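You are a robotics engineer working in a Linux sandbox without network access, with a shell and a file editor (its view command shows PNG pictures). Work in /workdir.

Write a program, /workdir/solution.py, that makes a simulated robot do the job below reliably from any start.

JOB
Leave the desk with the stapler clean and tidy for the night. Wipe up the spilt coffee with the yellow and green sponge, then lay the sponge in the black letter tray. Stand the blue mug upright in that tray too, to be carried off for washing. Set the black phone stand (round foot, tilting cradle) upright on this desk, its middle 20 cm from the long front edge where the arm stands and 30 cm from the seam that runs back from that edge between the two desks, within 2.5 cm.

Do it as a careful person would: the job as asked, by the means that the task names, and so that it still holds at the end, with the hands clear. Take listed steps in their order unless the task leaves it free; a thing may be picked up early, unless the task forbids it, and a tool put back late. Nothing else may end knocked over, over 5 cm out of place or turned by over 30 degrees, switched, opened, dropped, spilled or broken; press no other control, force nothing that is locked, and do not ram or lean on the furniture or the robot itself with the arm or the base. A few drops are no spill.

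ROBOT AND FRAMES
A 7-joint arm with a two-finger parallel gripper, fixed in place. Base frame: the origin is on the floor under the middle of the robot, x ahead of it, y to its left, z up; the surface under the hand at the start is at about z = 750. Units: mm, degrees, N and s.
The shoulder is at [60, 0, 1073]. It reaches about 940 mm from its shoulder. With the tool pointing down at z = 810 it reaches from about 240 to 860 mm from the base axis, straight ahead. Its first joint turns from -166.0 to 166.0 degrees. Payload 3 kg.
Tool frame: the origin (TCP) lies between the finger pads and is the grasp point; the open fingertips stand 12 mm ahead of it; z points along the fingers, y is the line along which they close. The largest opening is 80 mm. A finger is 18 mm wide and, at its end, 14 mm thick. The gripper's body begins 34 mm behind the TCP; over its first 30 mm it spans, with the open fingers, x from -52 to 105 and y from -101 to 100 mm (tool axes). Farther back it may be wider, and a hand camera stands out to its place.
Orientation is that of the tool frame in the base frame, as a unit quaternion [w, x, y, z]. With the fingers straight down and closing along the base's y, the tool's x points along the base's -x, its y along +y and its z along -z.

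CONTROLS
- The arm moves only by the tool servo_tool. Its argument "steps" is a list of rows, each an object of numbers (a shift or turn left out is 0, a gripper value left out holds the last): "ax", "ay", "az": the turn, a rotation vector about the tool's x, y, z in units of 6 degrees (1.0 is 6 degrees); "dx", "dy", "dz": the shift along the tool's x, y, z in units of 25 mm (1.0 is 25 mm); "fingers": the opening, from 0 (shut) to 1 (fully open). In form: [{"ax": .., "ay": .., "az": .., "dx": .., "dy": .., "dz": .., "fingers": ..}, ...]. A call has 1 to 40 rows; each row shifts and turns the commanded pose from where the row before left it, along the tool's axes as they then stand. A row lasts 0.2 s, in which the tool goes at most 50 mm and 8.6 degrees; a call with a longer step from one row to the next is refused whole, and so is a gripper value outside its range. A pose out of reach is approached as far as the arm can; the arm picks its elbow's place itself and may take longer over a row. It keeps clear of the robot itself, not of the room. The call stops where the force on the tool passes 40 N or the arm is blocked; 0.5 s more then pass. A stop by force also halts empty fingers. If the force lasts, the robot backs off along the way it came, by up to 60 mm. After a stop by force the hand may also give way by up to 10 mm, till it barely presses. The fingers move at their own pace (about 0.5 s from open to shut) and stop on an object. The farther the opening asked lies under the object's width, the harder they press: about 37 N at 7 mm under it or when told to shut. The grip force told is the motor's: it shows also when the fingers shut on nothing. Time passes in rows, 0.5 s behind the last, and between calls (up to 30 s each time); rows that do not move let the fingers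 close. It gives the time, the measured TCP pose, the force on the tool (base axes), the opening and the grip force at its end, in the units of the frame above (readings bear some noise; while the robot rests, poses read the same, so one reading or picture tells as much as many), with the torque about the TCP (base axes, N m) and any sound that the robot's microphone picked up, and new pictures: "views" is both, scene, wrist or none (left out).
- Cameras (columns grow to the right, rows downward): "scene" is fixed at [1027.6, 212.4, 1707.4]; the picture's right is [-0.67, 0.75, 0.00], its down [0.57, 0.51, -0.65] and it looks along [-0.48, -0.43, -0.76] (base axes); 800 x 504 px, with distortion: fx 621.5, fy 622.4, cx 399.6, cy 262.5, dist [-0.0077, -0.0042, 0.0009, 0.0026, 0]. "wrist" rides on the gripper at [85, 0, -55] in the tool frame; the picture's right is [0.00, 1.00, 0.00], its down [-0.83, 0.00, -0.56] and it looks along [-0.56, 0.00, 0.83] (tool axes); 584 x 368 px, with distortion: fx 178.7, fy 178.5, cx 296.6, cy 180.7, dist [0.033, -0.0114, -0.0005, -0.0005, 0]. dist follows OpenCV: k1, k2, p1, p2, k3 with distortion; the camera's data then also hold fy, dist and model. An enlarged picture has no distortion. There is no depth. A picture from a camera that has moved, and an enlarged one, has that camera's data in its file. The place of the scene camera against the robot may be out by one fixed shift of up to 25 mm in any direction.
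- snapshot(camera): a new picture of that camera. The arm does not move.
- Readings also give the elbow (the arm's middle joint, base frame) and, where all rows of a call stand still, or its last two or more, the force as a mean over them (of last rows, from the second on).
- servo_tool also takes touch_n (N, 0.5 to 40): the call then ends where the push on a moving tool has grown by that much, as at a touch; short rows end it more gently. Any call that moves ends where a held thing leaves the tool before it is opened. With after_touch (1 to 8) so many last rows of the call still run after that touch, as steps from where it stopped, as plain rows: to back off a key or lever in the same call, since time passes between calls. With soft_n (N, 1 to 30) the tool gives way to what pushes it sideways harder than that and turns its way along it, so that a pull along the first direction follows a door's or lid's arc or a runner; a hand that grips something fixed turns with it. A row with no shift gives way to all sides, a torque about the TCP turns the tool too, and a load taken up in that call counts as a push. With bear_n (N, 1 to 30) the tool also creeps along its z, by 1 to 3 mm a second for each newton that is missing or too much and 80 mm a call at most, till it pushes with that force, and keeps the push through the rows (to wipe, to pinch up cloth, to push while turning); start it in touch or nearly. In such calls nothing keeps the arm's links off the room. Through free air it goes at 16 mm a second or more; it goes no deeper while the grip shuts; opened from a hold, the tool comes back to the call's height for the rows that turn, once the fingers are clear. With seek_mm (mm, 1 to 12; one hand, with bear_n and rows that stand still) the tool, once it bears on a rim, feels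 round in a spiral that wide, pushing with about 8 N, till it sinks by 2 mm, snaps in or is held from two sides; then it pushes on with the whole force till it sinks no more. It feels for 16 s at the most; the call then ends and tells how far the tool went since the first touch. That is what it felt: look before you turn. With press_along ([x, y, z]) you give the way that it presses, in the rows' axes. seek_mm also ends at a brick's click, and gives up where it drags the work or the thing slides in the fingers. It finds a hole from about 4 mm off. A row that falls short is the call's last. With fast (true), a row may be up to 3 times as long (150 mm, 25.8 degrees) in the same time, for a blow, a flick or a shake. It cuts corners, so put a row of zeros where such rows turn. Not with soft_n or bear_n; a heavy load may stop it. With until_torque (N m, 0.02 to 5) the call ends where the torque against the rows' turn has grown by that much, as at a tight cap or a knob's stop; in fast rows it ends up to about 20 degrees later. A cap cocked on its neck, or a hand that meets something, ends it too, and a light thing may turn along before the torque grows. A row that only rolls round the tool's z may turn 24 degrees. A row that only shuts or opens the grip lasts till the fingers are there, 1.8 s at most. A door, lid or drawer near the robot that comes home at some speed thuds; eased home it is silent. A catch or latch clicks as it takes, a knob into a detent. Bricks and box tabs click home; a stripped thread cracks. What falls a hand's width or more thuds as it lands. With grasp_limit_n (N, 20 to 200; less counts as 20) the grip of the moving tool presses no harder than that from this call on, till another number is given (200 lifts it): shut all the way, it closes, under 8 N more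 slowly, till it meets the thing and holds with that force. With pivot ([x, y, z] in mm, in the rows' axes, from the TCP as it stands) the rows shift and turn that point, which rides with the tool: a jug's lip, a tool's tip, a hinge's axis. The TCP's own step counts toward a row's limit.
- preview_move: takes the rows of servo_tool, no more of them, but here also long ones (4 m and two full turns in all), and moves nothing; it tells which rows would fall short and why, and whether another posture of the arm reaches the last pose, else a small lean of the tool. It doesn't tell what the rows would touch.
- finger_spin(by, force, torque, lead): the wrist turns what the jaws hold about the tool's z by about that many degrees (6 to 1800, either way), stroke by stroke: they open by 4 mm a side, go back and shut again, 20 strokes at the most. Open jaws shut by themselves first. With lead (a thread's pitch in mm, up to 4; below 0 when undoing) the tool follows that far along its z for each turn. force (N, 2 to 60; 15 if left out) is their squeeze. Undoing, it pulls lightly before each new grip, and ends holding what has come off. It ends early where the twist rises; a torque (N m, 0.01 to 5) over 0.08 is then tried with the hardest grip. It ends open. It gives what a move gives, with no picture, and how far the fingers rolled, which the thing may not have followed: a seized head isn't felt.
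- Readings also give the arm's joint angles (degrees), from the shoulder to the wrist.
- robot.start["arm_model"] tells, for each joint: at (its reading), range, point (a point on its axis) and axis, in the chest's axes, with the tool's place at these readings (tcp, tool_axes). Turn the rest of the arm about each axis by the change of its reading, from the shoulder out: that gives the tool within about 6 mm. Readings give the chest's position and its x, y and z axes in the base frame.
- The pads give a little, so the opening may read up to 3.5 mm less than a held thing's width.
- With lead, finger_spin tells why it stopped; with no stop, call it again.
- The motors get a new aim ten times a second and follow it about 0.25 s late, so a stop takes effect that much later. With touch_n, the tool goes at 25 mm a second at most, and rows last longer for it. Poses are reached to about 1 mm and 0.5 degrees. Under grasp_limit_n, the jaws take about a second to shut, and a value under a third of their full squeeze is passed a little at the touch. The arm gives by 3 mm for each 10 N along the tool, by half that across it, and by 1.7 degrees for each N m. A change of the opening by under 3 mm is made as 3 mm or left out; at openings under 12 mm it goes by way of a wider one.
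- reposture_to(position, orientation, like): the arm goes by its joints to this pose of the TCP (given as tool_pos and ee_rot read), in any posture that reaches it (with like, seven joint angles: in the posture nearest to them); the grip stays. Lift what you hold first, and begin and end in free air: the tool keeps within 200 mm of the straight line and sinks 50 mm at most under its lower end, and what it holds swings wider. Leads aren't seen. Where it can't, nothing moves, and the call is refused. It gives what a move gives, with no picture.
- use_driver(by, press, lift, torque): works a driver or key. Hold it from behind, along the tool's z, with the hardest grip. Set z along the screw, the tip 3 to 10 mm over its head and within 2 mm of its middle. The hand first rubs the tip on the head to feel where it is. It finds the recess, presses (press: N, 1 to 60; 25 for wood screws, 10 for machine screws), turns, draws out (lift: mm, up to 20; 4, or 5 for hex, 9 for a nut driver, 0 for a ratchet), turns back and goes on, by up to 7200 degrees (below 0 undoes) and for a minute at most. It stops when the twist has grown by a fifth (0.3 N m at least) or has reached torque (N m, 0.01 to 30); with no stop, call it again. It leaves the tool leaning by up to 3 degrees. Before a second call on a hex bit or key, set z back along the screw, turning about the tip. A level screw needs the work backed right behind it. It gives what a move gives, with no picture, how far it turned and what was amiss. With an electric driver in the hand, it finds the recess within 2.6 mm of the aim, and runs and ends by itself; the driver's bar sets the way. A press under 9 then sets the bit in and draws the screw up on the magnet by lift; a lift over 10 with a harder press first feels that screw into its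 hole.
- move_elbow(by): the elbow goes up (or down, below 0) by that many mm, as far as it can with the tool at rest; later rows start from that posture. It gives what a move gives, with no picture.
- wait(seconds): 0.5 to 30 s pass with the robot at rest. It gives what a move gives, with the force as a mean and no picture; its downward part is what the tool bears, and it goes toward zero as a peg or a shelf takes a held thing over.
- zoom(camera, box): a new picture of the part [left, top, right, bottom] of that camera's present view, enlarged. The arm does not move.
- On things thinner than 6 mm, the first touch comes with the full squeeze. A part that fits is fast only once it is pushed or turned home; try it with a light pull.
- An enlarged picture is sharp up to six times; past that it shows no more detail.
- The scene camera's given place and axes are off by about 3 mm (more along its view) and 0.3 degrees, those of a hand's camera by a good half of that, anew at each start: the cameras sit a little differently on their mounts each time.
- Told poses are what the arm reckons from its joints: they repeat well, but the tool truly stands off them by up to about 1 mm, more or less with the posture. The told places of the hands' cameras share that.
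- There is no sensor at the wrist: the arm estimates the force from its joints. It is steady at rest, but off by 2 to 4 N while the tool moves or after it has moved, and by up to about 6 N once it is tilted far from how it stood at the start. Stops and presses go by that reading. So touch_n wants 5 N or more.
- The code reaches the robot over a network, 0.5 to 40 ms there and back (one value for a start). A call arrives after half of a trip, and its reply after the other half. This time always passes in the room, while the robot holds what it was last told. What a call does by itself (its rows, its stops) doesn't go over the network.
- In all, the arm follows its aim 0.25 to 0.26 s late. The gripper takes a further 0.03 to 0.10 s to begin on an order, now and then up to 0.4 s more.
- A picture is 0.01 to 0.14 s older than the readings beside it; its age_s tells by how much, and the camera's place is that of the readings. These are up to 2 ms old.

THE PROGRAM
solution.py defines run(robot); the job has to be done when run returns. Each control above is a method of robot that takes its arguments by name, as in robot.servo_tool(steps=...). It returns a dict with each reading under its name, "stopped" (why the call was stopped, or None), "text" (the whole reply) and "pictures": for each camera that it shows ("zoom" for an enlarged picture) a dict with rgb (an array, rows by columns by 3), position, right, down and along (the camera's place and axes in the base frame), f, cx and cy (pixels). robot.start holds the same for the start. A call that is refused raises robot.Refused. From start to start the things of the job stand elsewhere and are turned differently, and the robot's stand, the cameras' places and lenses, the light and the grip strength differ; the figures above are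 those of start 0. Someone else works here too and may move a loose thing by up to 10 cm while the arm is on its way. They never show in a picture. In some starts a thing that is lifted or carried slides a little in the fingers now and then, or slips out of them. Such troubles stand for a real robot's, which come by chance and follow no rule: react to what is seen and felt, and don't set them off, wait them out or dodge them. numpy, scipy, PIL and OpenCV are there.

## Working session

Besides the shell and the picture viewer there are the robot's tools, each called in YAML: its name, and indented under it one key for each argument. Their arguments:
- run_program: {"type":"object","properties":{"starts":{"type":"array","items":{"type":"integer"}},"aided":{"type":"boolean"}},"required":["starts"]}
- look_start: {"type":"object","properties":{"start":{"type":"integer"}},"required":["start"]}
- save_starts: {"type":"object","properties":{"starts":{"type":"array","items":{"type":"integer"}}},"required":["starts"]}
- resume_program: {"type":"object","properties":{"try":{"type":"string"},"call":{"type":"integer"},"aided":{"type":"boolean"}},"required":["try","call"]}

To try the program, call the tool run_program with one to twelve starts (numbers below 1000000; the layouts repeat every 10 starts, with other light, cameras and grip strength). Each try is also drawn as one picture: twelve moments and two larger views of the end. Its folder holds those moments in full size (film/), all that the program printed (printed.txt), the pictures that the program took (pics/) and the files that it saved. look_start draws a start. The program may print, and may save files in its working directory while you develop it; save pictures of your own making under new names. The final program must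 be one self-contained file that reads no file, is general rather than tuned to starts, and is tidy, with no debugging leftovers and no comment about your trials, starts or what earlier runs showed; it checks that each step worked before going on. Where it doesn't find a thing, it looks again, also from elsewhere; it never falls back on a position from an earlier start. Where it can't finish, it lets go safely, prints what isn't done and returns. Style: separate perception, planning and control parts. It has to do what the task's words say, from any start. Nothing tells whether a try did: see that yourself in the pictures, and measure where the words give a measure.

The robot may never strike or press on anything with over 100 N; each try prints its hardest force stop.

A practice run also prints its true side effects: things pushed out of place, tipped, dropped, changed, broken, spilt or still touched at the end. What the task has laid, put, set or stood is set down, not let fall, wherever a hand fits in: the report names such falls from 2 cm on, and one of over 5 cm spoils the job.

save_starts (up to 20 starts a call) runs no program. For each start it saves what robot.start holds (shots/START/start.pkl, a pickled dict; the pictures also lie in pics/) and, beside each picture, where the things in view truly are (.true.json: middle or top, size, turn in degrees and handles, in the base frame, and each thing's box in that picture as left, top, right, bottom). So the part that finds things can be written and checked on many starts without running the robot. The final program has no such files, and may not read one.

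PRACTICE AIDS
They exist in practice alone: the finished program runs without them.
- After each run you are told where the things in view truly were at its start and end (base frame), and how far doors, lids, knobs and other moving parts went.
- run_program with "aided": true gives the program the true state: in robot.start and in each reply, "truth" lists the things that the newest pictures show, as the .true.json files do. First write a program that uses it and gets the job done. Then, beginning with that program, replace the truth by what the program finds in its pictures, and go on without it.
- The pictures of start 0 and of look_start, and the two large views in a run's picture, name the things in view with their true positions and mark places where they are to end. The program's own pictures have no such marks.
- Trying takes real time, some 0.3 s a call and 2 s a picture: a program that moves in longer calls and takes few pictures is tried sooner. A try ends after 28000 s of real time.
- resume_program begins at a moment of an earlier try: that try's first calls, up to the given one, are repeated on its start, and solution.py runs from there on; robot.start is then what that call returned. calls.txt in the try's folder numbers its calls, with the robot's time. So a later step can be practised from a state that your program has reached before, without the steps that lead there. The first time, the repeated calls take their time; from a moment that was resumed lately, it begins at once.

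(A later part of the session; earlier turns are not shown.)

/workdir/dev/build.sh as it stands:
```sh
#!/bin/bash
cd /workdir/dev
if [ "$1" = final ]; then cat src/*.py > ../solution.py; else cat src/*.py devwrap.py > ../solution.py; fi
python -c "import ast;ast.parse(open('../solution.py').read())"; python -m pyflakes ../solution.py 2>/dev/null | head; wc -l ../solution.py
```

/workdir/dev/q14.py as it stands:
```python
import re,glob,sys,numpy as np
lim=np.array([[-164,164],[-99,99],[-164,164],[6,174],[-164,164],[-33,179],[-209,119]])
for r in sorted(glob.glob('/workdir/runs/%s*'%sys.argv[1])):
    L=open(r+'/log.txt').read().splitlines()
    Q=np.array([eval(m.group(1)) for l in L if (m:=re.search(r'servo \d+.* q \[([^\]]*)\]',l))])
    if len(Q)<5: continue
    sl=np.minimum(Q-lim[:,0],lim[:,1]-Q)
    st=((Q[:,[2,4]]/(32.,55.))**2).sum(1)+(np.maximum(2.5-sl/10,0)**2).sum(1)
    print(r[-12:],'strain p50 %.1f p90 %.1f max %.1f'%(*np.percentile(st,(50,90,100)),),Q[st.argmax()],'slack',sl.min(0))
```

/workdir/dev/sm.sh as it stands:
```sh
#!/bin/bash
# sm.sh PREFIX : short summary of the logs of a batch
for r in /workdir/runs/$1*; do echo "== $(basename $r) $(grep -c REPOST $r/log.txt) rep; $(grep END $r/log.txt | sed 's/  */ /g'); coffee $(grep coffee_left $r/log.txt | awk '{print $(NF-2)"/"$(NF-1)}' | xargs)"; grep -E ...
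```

run_program:
  starts: [170,171,172,173,174,175,176,177,178,179]

```text
start 170: the program ran to its end; ended at 341 s after 169 calls; force stops 0; side effects: none; picture: runs/033_start170/film.png
truly, at the start (base frame, mm): sponge middle [383.0, -403.0, 766.0]; letter tray top [501.0, -749.0, 754.0], turned 90.0 degrees; mug middle [758.0, -439.0, 797.0], turned -64.0 degrees; phone stand middle [861.0, -157.0, 760.0], turned -178.0 degrees; front right desk top [590.0, -400.0, 750.0], turned -90.0 degrees
truly, at the end (base frame, mm): sponge middle [499.0, -730.0, 770.0]; letter tray top [501.0, -749.0, 754.0], turned 90.0 degrees; mug middle [408.0, -758.0, 801.0], turned -104.0 degrees; phone stand middle [499.0, -99.0, 760.0], turned -80.0 degrees; front right desk top [590.0, -400.0, 750.0], turned -90.0 degrees; phone stand cradle middle [503.0, -96.0, 787.0], turned to 0.0 degrees (shut 0.0, open 50.0)
truly, parts that move: front right office chair backrest turns from 0 (shut) to 2 (open) degrees: -0 at the start, -0 to -0 on the way, -0 at the end; clamp jaw slides from 0 (shut) to 32 (open) mm: -0 at the start, -0 to -0 on the way, -0 at the end; stapler arm turns from 0 (shut) to 7 (open) degrees: 0 at the start, 0 to 0 on the way, 0 at the end; phone stand cradle turns from 0 (shut) to 50 (open) degrees: 0 at the start, 0 to 0 on the way, 0 at the end; staple magazine turns from 0 (shut) to 6 (open) degrees: -0 at the start, -0 to -0 on the way, -0 at the end; ball head camera plate turns from 0 (shut) to 120 (open) degrees: -0 at the start, -0 to -0 on the way, 0 at the end; ball head thumb screw turns from 0 (shut) to 180 (open) degrees: 0 at the start, 0 to 0 on the way, 0 at the end; front right office chair seat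 turns from 0 (shut) to 12 (open) degrees: -0 at the start, -0 to -0 on the way, -0 at the end
Setback in trying to set the phone stand at its place: the phone stand may have been moved.
The desk is clean and tidy.

start 171: the program ran to its end; ended at 298 s after 153 calls; force stops 0; side effects: none; picture: runs/033_start171/film.png
truly, at the start (base frame, mm): sponge middle [307.0, 377.0, 766.0]; letter tray top [782.0, 436.0, 754.0], turned 105.0 degrees; mug middle [473.0, 735.0, 797.0], turned -83.0 degrees; phone stand middle [259.0, 863.0, 760.0], turned 117.0 degrees; front right desk top [450.0, 590.0, 750.0], turned 0.0 degrees; front right office chair backrest middle [453.0, 125.0, 623.0], turned to -0.0 degrees (shut 0.0, open 2.0)
truly, at the end (base frame, mm): sponge middle [754.0, 429.0, 770.0]; mug middle [672.0, 451.0, 801.0], turned -79.0 degrees; phone stand middle [147.0, 499.0, 760.0], turned 170.0 degrees; front right desk top [450.0, 590.0, 750.0], turned 0.0 degrees; phone stand cradle middle [148.0, 494.0, 787.0], turned to 0.1 degrees (shut 0.0, open 50.0)
truly, parts that move: front right office chair backrest turns from 0 (shut) to 2 (open) degrees: -0 at the start, -0 to -0 on the way, -0 at the end; stapler arm turns from 0 (shut) to 7 (open) degrees: 0 at the start, 0 to 0 on the way, 0 at the end; clamp jaw slides from 0 (shut) to 32 (open) mm: -0 at the start, -0 to -0 on the way, -0 at the end; phone stand cradle turns from 0 (shut) to 50 (open) degrees: 0 at the start, 0 to 0.1 on the way, 0.1 at the end; staple magazine turns from 0 (shut) to 6 (open) degrees: -0 at the start, -0 to -0 on the way, -0 at the end; ball head camera plate turns from 0 (shut) to 120 (open) degrees: -0 at the start, -0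 to -0 on the way, -0 at the end; ball head thumb screw turns from 0 (shut) to 180 (open) degrees: 0 at the start, 0 to 0 on the way, 0 at the end; front right office chair seat turns from 0 (shut) to 12 (open) degrees: -0 at the start, -0 to -0 on the way, -0 at the end
The desk is clean and tidy.

start 172: the program ran to its end; ended at 261 s after 152 calls; force stops 0; side effects: none; picture: runs/033_start172/film.png
truly, at the start (base frame, mm): sponge middle [363.0, -295.0, 766.0]; letter tray top [368.0, -584.0, 754.0], turned 172.0 degrees; mug middle [716.0, -421.0, 797.0], turned 165.0 degrees; phone stand middle [809.0, -201.0, 760.0], turned -14.0 degrees; front right desk top [540.0, -400.0, 750.0], turned -90.0 degrees; stapler arm middle [736.0, -126.0, 792.0], turned to 0.0 degrees (shut 0.0, open 7.0); staple magazine middle [736.0, -123.0, 771.0], turned to -0.0 degrees (shut 0.0, open 6.0); stapler middle [736.0, -124.0, 763.0], turned -80.0 degrees
truly, at the end (base frame, mm): sponge middle [389.0, -512.0, 770.0]; letter tray top [368.0, -584.0, 754.0], turned 172.0 degrees; mug middle [397.0, -610.0, 801.0], turned 143.0 degrees; phone stand middle [447.0, -101.0, 760.0], turned 90.0 degrees; front right desk top [540.0, -400.0, 750.0], turned -90.0 degrees; phone stand cradle middle [442.0, -103.0, 787.0], turned to 0.0 degrees (shut 0.0, open 50.0)
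truly, parts that move: stapler arm turns from 0 (shut) to 7 (open) degrees: 0 at the start, 0 to 0 on the way, 0 at the end; staple magazine turns from 0 (shut) to 6 (open) degrees: -0 at the start, -0 to -0 on the way, -0 at the end; clamp jaw slides from 0 (shut) to 32 (open) mm: -0 at the start, -0 to -0 on the way, -0 at the end; phone stand cradle turns from 0 (shut) to 50 (open) degrees: 0 at the start, 0 to 0 on the way, 0 at the end; ball head camera plate turns from 0 (shut) to 120 (open) degrees: -0 at the start, -0 to -0 on the way, -0 at the end; ball head thumb screw turns from 0 (shut) to 180 (open) degrees: 0 at the start, 0 to 0 on the way, 0 at the end; front right office chair backrest turns from 0 (shut) to 2 (open) degrees: -0 at the start, -0 to -0 on the way, -0 at the end; front right office chair seat turns from 0 (shut) to 12 (open) degrees: -0 at the start, -0 to -0 on the way, -0 at the end
The desk is clean and tidy.

start 173: the program ran to its end; ended at 291 s after 156 calls; force stops 0; side effects: none; picture: runs/033_start173/film.png
truly, at the start (base frame, mm): sponge middle [452.0, 367.0, 766.0]; letter tray top [713.0, 505.0, 754.0], turned -162.0 degrees; mug middle [402.0, 788.0, 797.0], turned -145.0 degrees; phone stand middle [250.0, 818.0, 760.0], turned -57.0 degrees; front right desk top [450.0, 540.0, 750.0], turned 0.0 degrees; letter tray middle [713.0, 505.0, 782.0], turned -162.0 degrees; stapler arm middle [176.0, 736.0, 792.0], turned to 0.0 degrees (shut 0.0, open 7.0)
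truly, at the end (base frame, mm): sponge middle [685.0, 446.0, 770.0]; letter tray top [713.0, 505.0, 754.0], turned -162.0 degrees; mug middle [643.0, 558.0, 801.0], turned 134.0 degrees; phone stand middle [153.0, 450.0, 760.0], turned 10.0 degrees; front right desk top [450.0, 540.0, 750.0], turned 0.0 degrees; phone stand cradle middle [150.0, 454.0, 787.0], turned to 0.1 degrees (shut 0.0, open 50.0)
truly, parts that move: stapler arm turns from 0 (shut) to 7 (open) degrees: 0 at the start, 0 to 0 on the way, 0 at the end; phone stand cradle turns from 0 (shut) to 50 (open) degrees: 0 at the start, 0 to 0.1 on the way, 0.1 at the end; clamp jaw slides from 0 (shut) to 32 (open) mm: -0 at the start, -0 to -0 on the way, -0 at the end; staple magazine turns from 0 (shut) to 6 (open) degrees: -0 at the start, -0 to -0 on the way, -0 at the end; ball head camera plate turns from 0 (shut) to 120 (open) degrees: -0 at the start, -0 to -0 on the way, -0 at the end; ball head thumb screw turns from 0 (shut) to 180 (open) degrees: 0 at the start, 0 to 0 on the way, 0 at the end; front right office chair backrest turns from 0 (shut) to 2 (open) degrees: -0 at the start, -0 to -0 on the way, -0 at the end; front right office chair seat turns from 0 (shut) to 12 (open) degrees: -0 at the start, -0 to -0 on the way, -0 at the end
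The desk is clean and tidy.

start 174: the program ran to its end; ended at 307 s after 178 calls; force stops 0; side effects: none; picture: runs/033_start174/film.png
truly, at the start (base frame, mm): sponge middle [353.0, -289.0, 766.0]; letter tray top [504.0, -770.0, 754.0], turned 85.0 degrees; mug middle [553.0, -523.0, 797.0], turned 36.0 degrees; phone stand middle [764.0, -214.0, 760.0], turned -155.0 degrees; front right desk top [490.0, -450.0, 750.0], turned -90.0 degrees; stapler arm middle [686.0, -176.0, 792.0], turned to 0.0 degrees (shut 0.0, open 7.0); staple magazine middle [686.0, -173.0, 771.0], turned to -0.0 degrees (shut 0.0, open 6.0); stapler middle [686.0, -174.0, 763.0], turned -81.0 degrees; ball head thumb screw middle [746.0, -111.0, 768.0], turned to 0.0 degrees (shut 0.0, open 180.0); camera ball head middle [743.0, -139.0, 767.0], turned -90.0 degrees; ball head camera plate middle [767.0, -158.0, 767.0], turned to -0.0 degrees (shut 0.0, open 120.0); phone stand cradle middle [768.0, -217.0, 787.0], turned to 0.0 degrees (shut 0.0, open 50.0)
truly, at the end (base frame, mm): sponge middle [506.0, -717.0, 770.0]; letter tray top [504.0, -770.0, 754.0], turned 85.0 degrees; mug middle [426.0, -744.0, 801.0], turned -50.0 degrees; phone stand middle [399.0, -153.0, 760.0], turned -90.0 degrees; front right desk top [490.0, -450.0, 750.0], turned -90.0 degrees; phone stand cradle middle [404.0, -151.0, 787.0], turned to 0.2 degrees (shut 0.0, open 50.0)
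truly, parts that move: stapler arm turns from 0 (shut) to 7 (open) degrees: 0 at the start, 0 to 0 on the way, 0 at the end; staple magazine turns from 0 (shut) to 6 (open) degrees: -0 at the start, -0 to -0 on the way, -0 at the end; ball head thumb screw turns from 0 (shut) to 180 (open) degrees: 0 at the start, 0 to 0 on the way, 0 at the end; ball head camera plate turns from 0 (shut) to 120 (open) degrees: -0 at the start, -0 to -0 on the way, -0 at the end; phone stand cradle turns from 0 (shut) to 50 (open) degrees: 0 at the start, 0 to 0.2 on the way, 0.2 at the end; clamp jaw slides from 0 (shut) to 32 (open) mm: -0 at the start, -0 to -0 on the way, -0 at the end; front right office chair backrest turns from 0 (shut) to 2 (open) degrees: -0 at the start, -0 to -0 on the way, -0 at the end; front right office chair seat turns from 0 (shut) to 12 (open) degrees: -0 at the start, -0 to -0 on the way, -0 at the end
The desk is clean and tidy.

start 175: the program ran to its end; ended at 319 s after 166 calls; force stops 0; side effects: none; picture: runs/033_start175/film.png
truly, at the start (base frame, mm): sponge middle [479.0, 297.0, 766.0]; letter tray top [827.0, 420.0, 754.0], turned 35.0 degrees; mug middle [483.0, 725.0, 797.0], turned -54.0 degrees; phone stand middle [321.0, 828.0, 760.0], turned 180.0 degrees; front right desk top [550.0, 540.0, 750.0], turned 0.0 degrees
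truly, at the end (base frame, mm): sponge middle [797.0, 398.0, 770.0]; letter tray top [827.0, 420.0, 754.0], turned 35.0 degrees; mug middle [850.0, 311.0, 801.0], turned -98.0 degrees; phone stand middle [252.0, 444.0, 760.0], turned -103.0 degrees; front right desk top [550.0, 540.0, 750.0], turned 0.0 degrees; phone stand cradle middle [257.0, 445.0, 787.0], turned to 0.0 degrees (shut 0.0, open 50.0)
truly, parts that move: front right office chair backrest turns from 0 (shut) to 2 (open) degrees: -0 at the start, -0 to -0 on the way, -0 at the end; stapler arm turns from 0 (shut) to 7 (open) degrees: 0 at the start, 0 to 0 on the way, 0 at the end; phone stand cradle turns from 0 (shut) to 50 (open) degrees: 0 at the start, 0 to 0 on the way, 0 at the end; staple magazine turns from 0 (shut) to 6 (open) degrees: -0 at the start, -0 to -0 on the way, -0 at the end; clamp jaw slides from 0 (shut) to 32 (open) mm: -0 at the start, -0 to -0 on the way, -0 at the end; ball head camera plate turns from 0 (shut) to 120 (open) degrees: -0 at the start, -0 to -0 on the way, -0 at the end; ball head thumb screw turns from 0 (shut) to 180 (open) degrees: 0 at the start, 0 to 0 on the way, 0 at the end; front right office chair seat turns from 0 (shut) to 12 (open) degrees: -0 at the start, -0 to -0 on the way, -0 at the end
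The desk is clean and tidy.

start 176: the program ran to its end; ended at 291 s after 158 calls; force stops 0; side effects: none; picture: runs/033_start176/film.png
truly, at the start (base frame, mm): sponge middle [202.0, 611.0, 766.0]; letter tray top [737.0, 490.0, 754.0], turned 103.0 degrees; mug middle [388.0, 786.0, 797.0], turned 70.0 degrees; phone stand middle [210.0, 865.0, 761.0], turned 15.0 degrees; front right desk top [450.0, 590.0, 750.0], turned 0.0 degrees
truly, at the end (base frame, mm): sponge middle [704.0, 431.0, 770.0]; letter tray top [737.0, 490.0, 754.0], turned 103.0 degrees; mug middle [653.0, 524.0, 801.0], turned 40.0 degrees; phone stand middle [156.0, 502.0, 760.0], turned 109.0 degrees; front right desk top [450.0, 590.0, 750.0], turned 0.0 degrees; phone stand cradle middle [153.0, 499.0, 787.0], turned to 0.8 degrees (shut 0.0, open 50.0)
truly, parts that move: stapler arm turns from 0 (shut) to 7 (open) degrees: 0 at the start, 0 to 0 on the way, 0 at the end; staple magazine turns from 0 (shut) to 6 (open) degrees: -0 at the start, -0 to -0 on the way, -0 at the end; phone stand cradle turns from 0 (shut) to 50 (open) degrees: -0 at the start, -0 to 0.8 on the way, 0.8 at the end; ball head thumb screw turns from 0 (shut) to 180 (open) degrees: 0 at the start, 0 to 0 on the way, 0 at the end; ball head camera plate turns from 0 (shut) to 120 (open) degrees: 0 at the start, 0 to 0.4 on the way, 0.4 at the end; clamp jaw slides from 0 (shut) to 32 (open) mm: -0 at the start, -0 to -0 on the way, -0 at the end; front right office chair seat turns from 0 (shut) to 12 (open) degrees: -0 at the start, -0 to -0 on the way, -0 at the end; front right office chair backrest turns from 0 (shut) to 2 (open) degrees: -0 at the start,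 -0 to -0 on the way, -0 at the end
The desk is clean and tidy.

start 177: the program ran to its end; ended at 290 s after 156 calls; force stops 0; side effects: none; picture: runs/033_start177/film.png
truly, at the start (base frame, mm): sponge middle [277.0, 520.0, 766.0]; letter tray top [764.0, 513.0, 754.0], turned -127.0 degrees; mug middle [427.0, 695.0, 797.0], turned 26.0 degrees; phone stand middle [291.0, 804.0, 760.0], turned 9.0 degrees; front right desk top [500.0, 540.0, 750.0], turned 0.0 degrees
truly, at the end (base frame, mm): sponge middle [678.0, 550.0, 770.0]; letter tray top [764.0, 513.0, 754.0], turned -127.0 degrees; mug middle [734.0, 476.0, 801.0], turned -6.0 degrees; phone stand middle [202.0, 452.0, 760.0], turned 98.0 degrees; front right desk top [500.0, 540.0, 750.0], turned 0.0 degrees; phone stand cradle middle [198.0, 449.0, 787.0], turned to 0.1 degrees (shut 0.0, open 50.0)
truly, parts that move: stapler arm turns from 0 (shut) to 7 (open) degrees: 0 at the start, 0 to 0 on the way, 0 at the end; staple magazine turns from 0 (shut) to 6 (open) degrees: -0 at the start, -0 to -0 on the way, -0 at the end; phone stand cradle turns from 0 (shut) to 50 (open) degrees: 0 at the start, 0 to 0.1 on the way, 0.1 at the end; ball head thumb screw turns from 0 (shut) to 180 (open) degrees: 0 at the start, 0 to 0 on the way, 0 at the end; ball head camera plate turns from 0 (shut) to 120 (open) degrees: -0 at the start, -0 to -0 on the way, -0 at the end; clamp jaw slides from 0 (shut) to 32 (open) mm: -0 at the start, -0 to -0 on the way, -0 at the end
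The desk is clean and tidy.

start 178: the program ran to its end; ended at 297 s after 160 calls; force stops 0; side effects: none; picture: runs/033_start178/film.png
truly, at the start (base frame, mm): sponge middle [286.0, -315.0, 766.0]; letter tray top [385.0, -646.0, 754.0], turned -130.0 degrees; mug middle [715.0, -403.0, 797.0], turned 35.0 degrees; phone stand middle [768.0, -239.0, 760.0], turned 53.0 degrees; front right desk top [490.0, -450.0, 750.0], turned -90.0 degrees; stapler arm middle [686.0, -176.0, 792.0], turned to 0.0 degrees (shut 0.0, open 7.0); staple magazine middle [686.0, -173.0, 771.0], turned to -0.0 degrees (shut 0.0, open 6.0); stapler middle [686.0, -174.0, 763.0], turned -80.0 degrees
truly, at the end (base frame, mm): sponge middle [382.0, -629.0, 770.0]; letter tray top [385.0, -646.0, 754.0], turned -130.0 degrees; mug middle [487.0, -680.0, 801.0], turned 21.0 degrees; phone stand middle [402.0, -152.0, 760.0], turned 88.0 degrees; front right desk top [490.0, -450.0, 750.0], turned -90.0 degrees; phone stand cradle middle [397.0, -154.0, 787.0], turned to 0.2 degrees (shut 0.0, open 50.0)
truly, parts that move: stapler arm turns from 0 (shut) to 7 (open) degrees: 0 at the start, 0 to 0 on the way, 0 at the end; staple magazine turns from 0 (shut) to 6 (open) degrees: -0 at the start, -0 to -0 on the way, -0 at the end; clamp jaw slides from 0 (shut) to 32 (open) mm: -0 at the start, -0 to -0 on the way, -0 at the end; phone stand cradle turns from 0 (shut) to 50 (open) degrees: 0 at the start, 0 to 0.2 on the way, 0.2 at the end; ball head camera plate turns from 0 (shut) to 120 (open) degrees: -0 at the start, -0 to -0 on the way, -0 at the end; ball head thumb screw turns from 0 (shut) to 180 (open) degrees: 0 at the start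, 0 to 0 on the way, 0 at the end; front right office chair backrest turns from 0 (shut) to 2 (open) degrees: -0 at the start, -0 to -0 on the way, -0 at the end; front right office chair seat turns from 0 (shut) to 12 (open) degrees: -0 at the start, -0 to -0 on the way, -0 at the end
The desk is clean and tidy.

start 179: the program ran to its end; ended at 264 s after 157 calls; force stops 0; side effects: none; picture: runs/033_start179/film.png
truly, at the start (base frame, mm): sponge middle [269.0, -418.0, 766.0]; letter tray top [464.0, -814.0, 754.0], turned -48.0 degrees; mug middle [578.0, -495.0, 797.0], turned 0.0 degrees; phone stand middle [753.0, -241.0, 760.0], turned -81.0 degrees; front right desk top [490.0, -450.0, 750.0], turned -90.0 degrees
truly, at the end (base frame, mm): sponge middle [426.0, -770.0, 770.0]; letter tray top [464.0, -814.0, 754.0], turned -48.0 degrees; mug middle [520.0, -711.0, 801.0], turned -32.0 degrees; phone stand middle [401.0, -153.0, 760.0], turned -2.0 degrees; front right desk top [490.0, -450.0, 750.0], turned -90.0 degrees; phone stand cradle middle [399.0, -149.0, 787.0], turned to 0.2 degrees (shut 0.0, open 50.0)
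truly, parts that move: front right office chair backrest turns from 0 (shut) to 2 (open) degrees: -0 at the start, -0 to -0 on the way, -0 at the end; clamp jaw slides from 0 (shut) to 32 (open) mm: -0 at the start, -0 to -0 on the way, -0 at the end; phone stand cradle turns from 0 (shut) to 50 (open) degrees: 0 at the start, 0 to 0.2 on the way, 0.2 at the end; stapler arm turns from 0 (shut) to 7 (open) degrees: 0 at the start, 0 to 0 on the way, 0 at the end; staple magazine turns from 0 (shut) to 6 (open) degrees: -0 at the start, -0 to -0 on the way, -0 at the end; ball head camera plate turns from 0 (shut) to 120 (open) degrees: -0 at the start, -0 to -0 on the way, -0 at the end; ball head thumb screw turns from 0 (shut) to 180 (open) degrees: 0 at the start, 0 to 0 on the way, 0 at the end; front right office chair seat turns from 0 (shut) to 12 (open) degrees: -0 at the start, -0 to -0 on the way, -0 at the end
The desk is clean and tidy.
```

```bash
cd /workdir/dev; ./sm.sh 033; python3 q14.py 033; grep -h "fit_held" /workdir/runs/033*/log.txt | sed 's/  */ /g' | awk '{g=$(NF-4); if (substr(g,2)+0>0.1) print}' | cut -c1-140; cat > ends.py <<'E'
import cv2,glob,sys,numpy as np
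ims=[]
for r in sorted(glob.glob('/workdir/runs/%s*'%sys.argv[1])):
    f=sorted(glob.glob(r+'/film/*.png'))[-1]; im=cv2.imread(f); im=cv2.resize(im,(640,403),interpolation=cv2.INTER_AREA)
    im=np.clip(im*(190/np.percentile(im,85)),0,255).astype(np.uint8); cv2.putText(im,r[-3:],(5,395),0,0.8,(0,0,255),2); ims.append(im)
while len(ims)%3: ims.append(ims[0]*0)
cv2.imwrite('t.png',np.vstack([np.hstack(ims[i:i+3]) for i in range(0,len(ims),3)]))
E
python3 ends.py 033
```

```text
== 033_start170 7 rep; [169 340.5] END real 722 s; coffee 0.022/1.00 0.013/1.00
[113 242.1] !! SETBACK the phone stand may have been moved
== 033_start171 5 rep; [153 297.5] END real 682 s; coffee 0.017/0.97 0.012/1.00
== 033_start172 9 rep; [152 261.2] END real 547 s; coffee 0.017/0.97 0.013/1.00
== 033_start173 10 rep; [156 290.6] END real 640 s; coffee 0.020/0.96 0.012/1.00
== 033_start174 19 rep; [178 306.8] END real 672 s; coffee 0.017/0.97 0.010/1.00
== 033_start175 3 rep; [166 318.7] END real 667 s; coffee 0.020/0.99 0.009/1.00
== 033_start176 8 rep; [158 291.2] END real 644 s; coffee 0.015/0.95 0.010/1.00
== 033_start177 10 rep; [156 289.5] END real 574 s; coffee 0.020/1.00 0.014/1.00
== 033_start178 11 rep; [160 297.2] END real 648 s; coffee 0.016/0.96 0.010/1.00
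== 033_start179 13 rep; [157 264.1] END real 525 s; coffee 0.025/1.00 0.012/1.00
033_start170 strain p50 0.2 p90 0.5 max 2.8 [-23 -37  22 164  18  42  -3] slack [ 92  25 118  10 139  53  57]
033_start171 strain p50 0.2 p90 0.8 max 2.4 [ 27  49  48 116 -19  17 -55] slack [ 88  23 116  19 132  47  81]
033_start172 strain p50 0.1 p90 0.7 max 2.7 [-14 -38  12 165   8  46   4] slack [ 89  40 112   9 123  40  60]
033_start173 strain p50 0.2 p90 0.6 max 2.4 [ 26  59  47 102 -26  15 -44] slack [ 83  29 117  11 129  47  37]
033_start174 strain p50 0.1 p90 2.0 max 3.5 [ -55   20   13  146  100   12 -145] slack [ 83  23 112   7  64  27  45]
033_start175 strain p50 0.2 p90 0.7 max 2.1 [  18   44   46  116   10   33 -102] slack [ 85  30 118  15 128  49  63]
033_start176 strain p50 0.2 p90 0.5 max 2.2 [ 30  49  47 110   3  35 -95] slack [ 64  21 117  19 138  57  44]
033_start177 strain p50 0.1 p90 1.0 max 2.3 [ 25  57  48 101 -14  22 -62] slack [ 88  30 116  13 126  51  38]
033_start178 strain p50 0.1 p90 0.6 max 3.1 [-25 -40  13 166  11  50   3] slack [ 82  41 111   8 122  42  52]
033_start179 strain p50 0.4 p90 2.0 max 3.0 [-23 -40  11 166   9  49   4] slack [ 85  24 111   8  86  37  53]
[122 242.2] fit_held phone stand (397.9 -157.7 772.7 y80 l7) m0.80 s0.88 g0.12 dx3.0 dz0.9 rot7.1 0.0s
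```

View /workdir/dev/t.png

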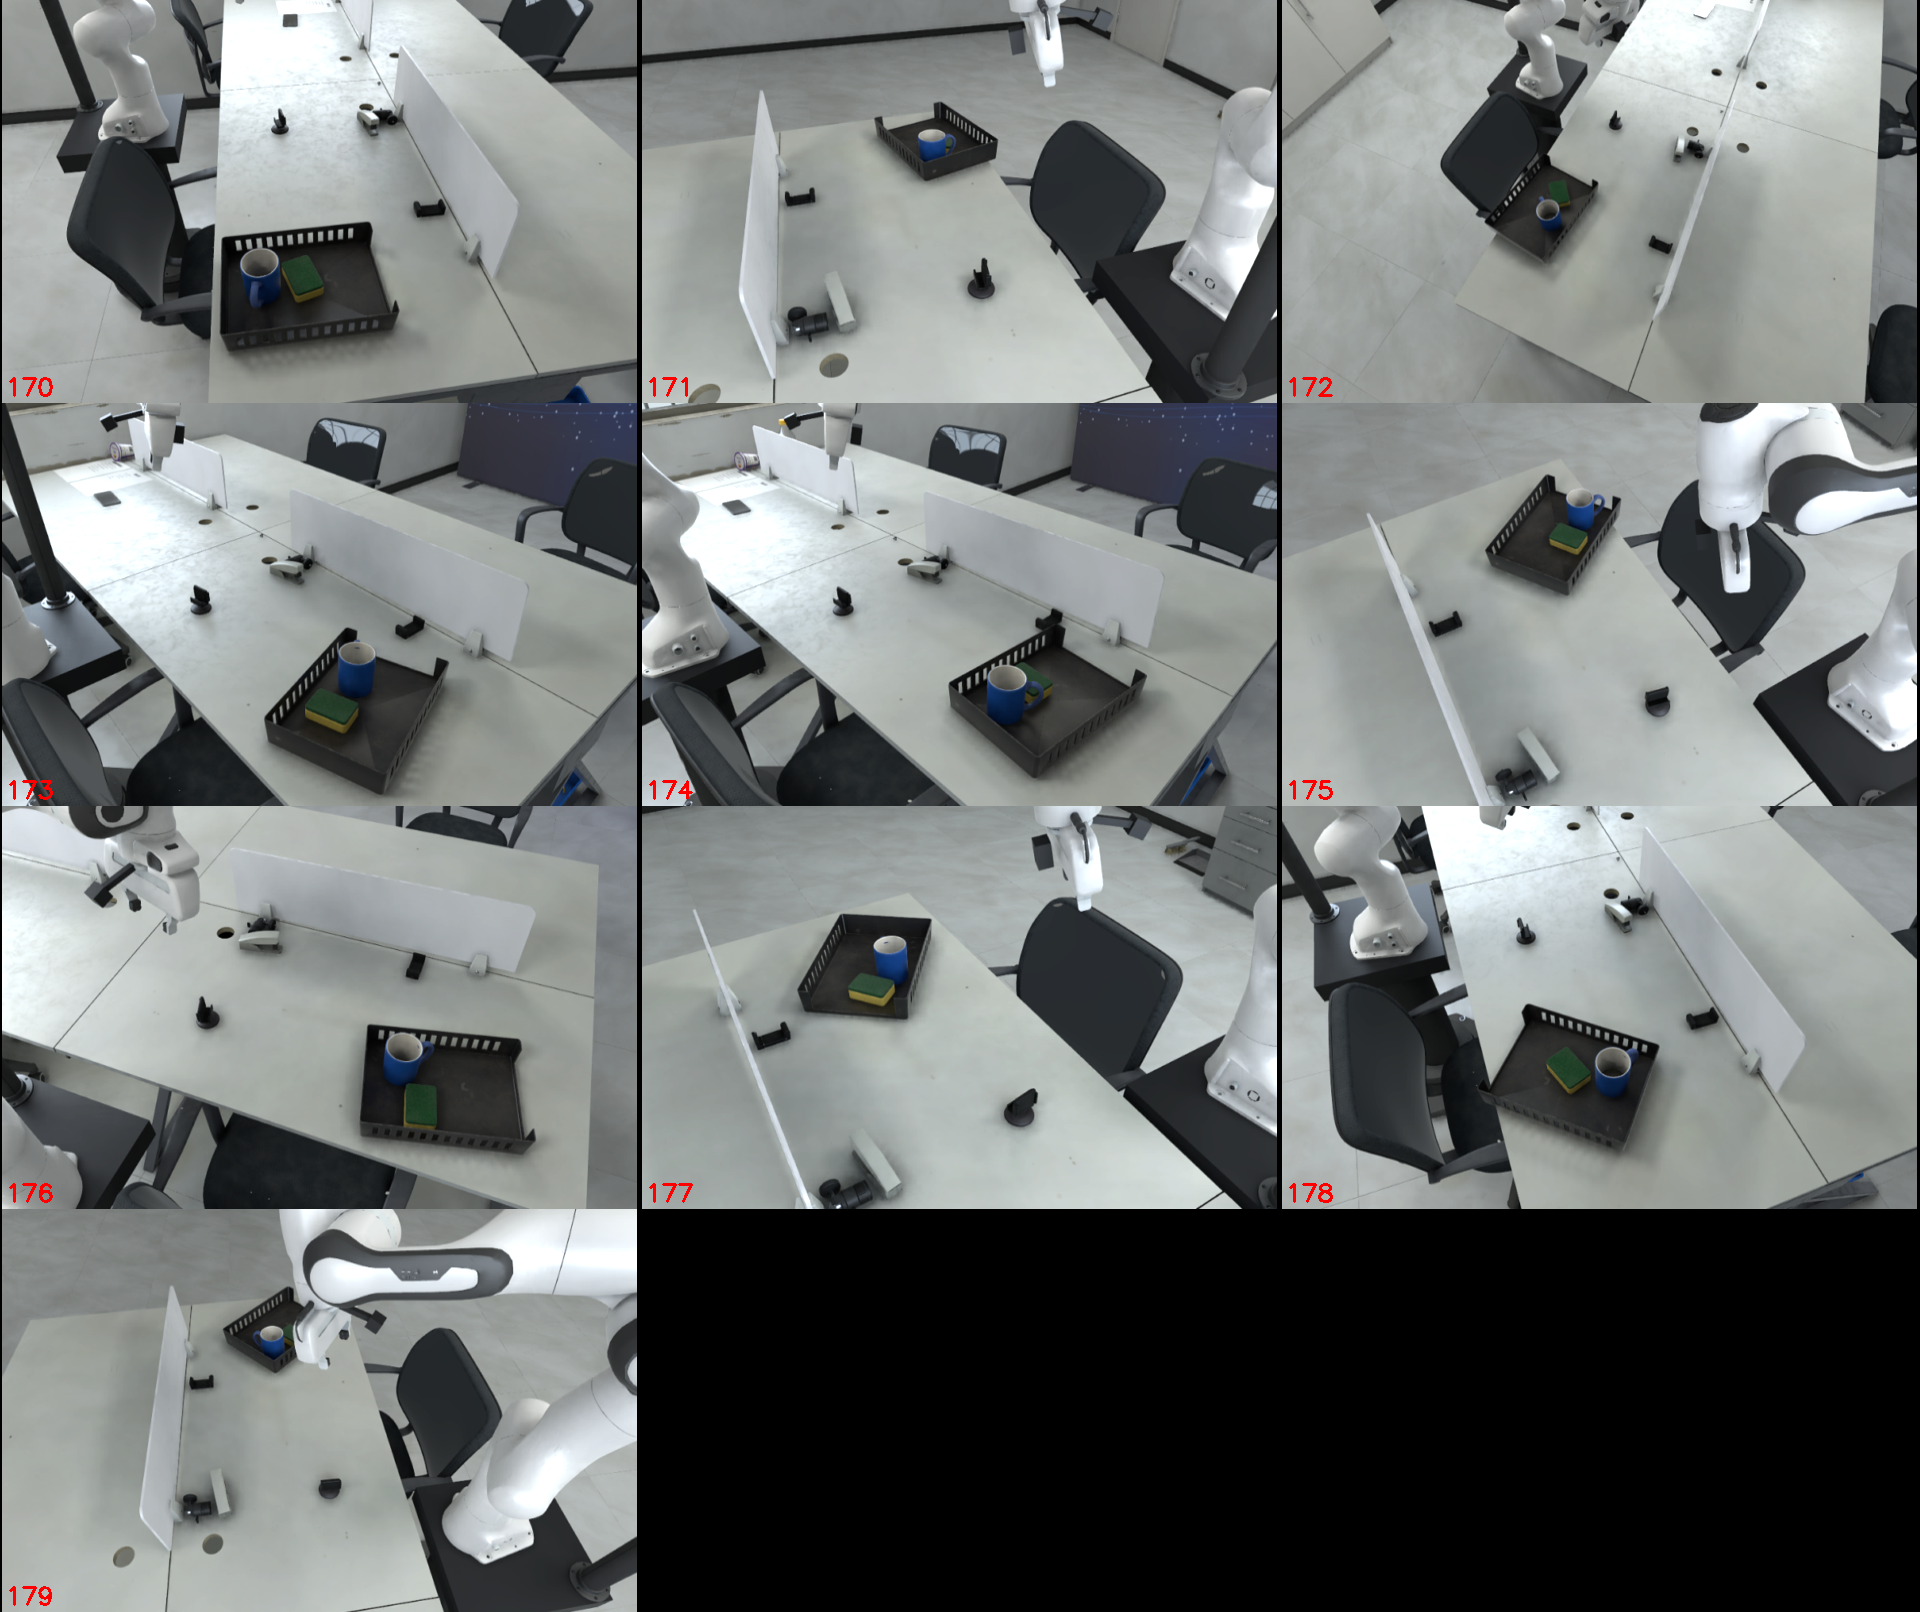

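```bash
cd /workdir/dev && cp -r src src_v6 && ./build.sh final && grep -n -i -E "open\(|pickle|truth|debug|trial|start [0-9]|earlier run|TODO" ../solution.py; grep -n "#" ../solution.py | grep -v "====\|# ----" | cut -c1-150 | sed 's/  */ /g'; md5sum ../solution.py
```

```text
1838 ../solution.py
33:# Geometry and shapes
165:# A shape is a list of convex parts, each given by its corners. Things have their origin
166:# in the middle of their underside.
180:STAND_SHAPE = [np.vstack([ring(STAND_RADIUS, 0.0), ring(STAND_RADIUS, 4.0), ring(15.0, 11.0)]), # foot
181: np.vstack([ring(7.0, 5.0, 8), ring(7.0, 22.0, 8)]), # neck
182: block((-23.5, 23.5), (4.0, 11.8), (21.0, STAND_HEIGHT)), # back plate
183: block((-23.5, 23.5), (-12.5, 11.8), (21.0, 26.0)), # shelf
184: block((-23.5, 23.5), (-12.5, -8.9), (21.0, 33.5)), # lip
185: block((22.0, 26.2), (7.5, 15.3), (25.5, 55.5)), # side jaws
190: ((0.0, TRAY_HALF_X), (TRAY_HALF_Y - TRAY_WALL, TRAY_HALF_Y), TRAY_HEIGHT), # back
191: ((TRAY_HALF_X - TRAY_WALL, TRAY_HALF_X), (-TRAY_HALF_Y, TRAY_HALF_Y), TRAY_HEIGHT), # side
192: ((99.0, TRAY_HALF_X), (-TRAY_HALF_Y, TRAY_WALL - TRAY_HALF_Y), TRAY_HEIGHT), # beside the opening
193: ((0.0, 99.0), (-TRAY_HALF_Y, TRAY_WALL - TRAY_HALF_Y), TRAY_LIP))] # below the opening
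241:PAD_MIDDLE = np.array([1.8, 4.0, 1.0]) # of a finger pad's outline, from the pad's face
244:# The hand, in the tool frame.
247: block((-52.0, -31.0), (-17.0, 17.0), (-81.0, -43.0)), # plug
249: apply(shift(90.0, 0.0, -66.0) @ turn("y", -24.0), block((-70.0, 0.0), (-5.0, 5.0), (-5.0, 5.0)))] # stalk
266:# Perception
516:# match: how well the silhouette and the tint agree, from 0 to 1. seen: the share of the
517:# silhouette that the views show. gain: by how much the match beats that of the first guess.
736:# Planning
746:WORTH_EASING, WORTH_A_STOP, WOUND_UP = 0.7, 1.3, 7.0 # levels of the joints' strain
748:# tool: the hand's pose in the thing's frame. hold: the thing's pose in the tool frame, once
749:# gripped. closed: the opening to ask for. width: what the opening should then read. depth: how
750:# far the hand has to come in along the thing's own axis.
1137:# Poses for a thing to be set down in, and what speaks against each.
1264:# Control
1431:# The job
1441:# How a thing is looked at: the camera's height, the width shown, the camera's offsets (side,
1442:# back), the match that settles it and the least match that counts.
1459: self.doubted = set() # things that may have been moved
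1460: self.upset = set() # things that may no longer stand upright
b733b42bcfc58b227239402dc8ab36ac  ../solution.py
```

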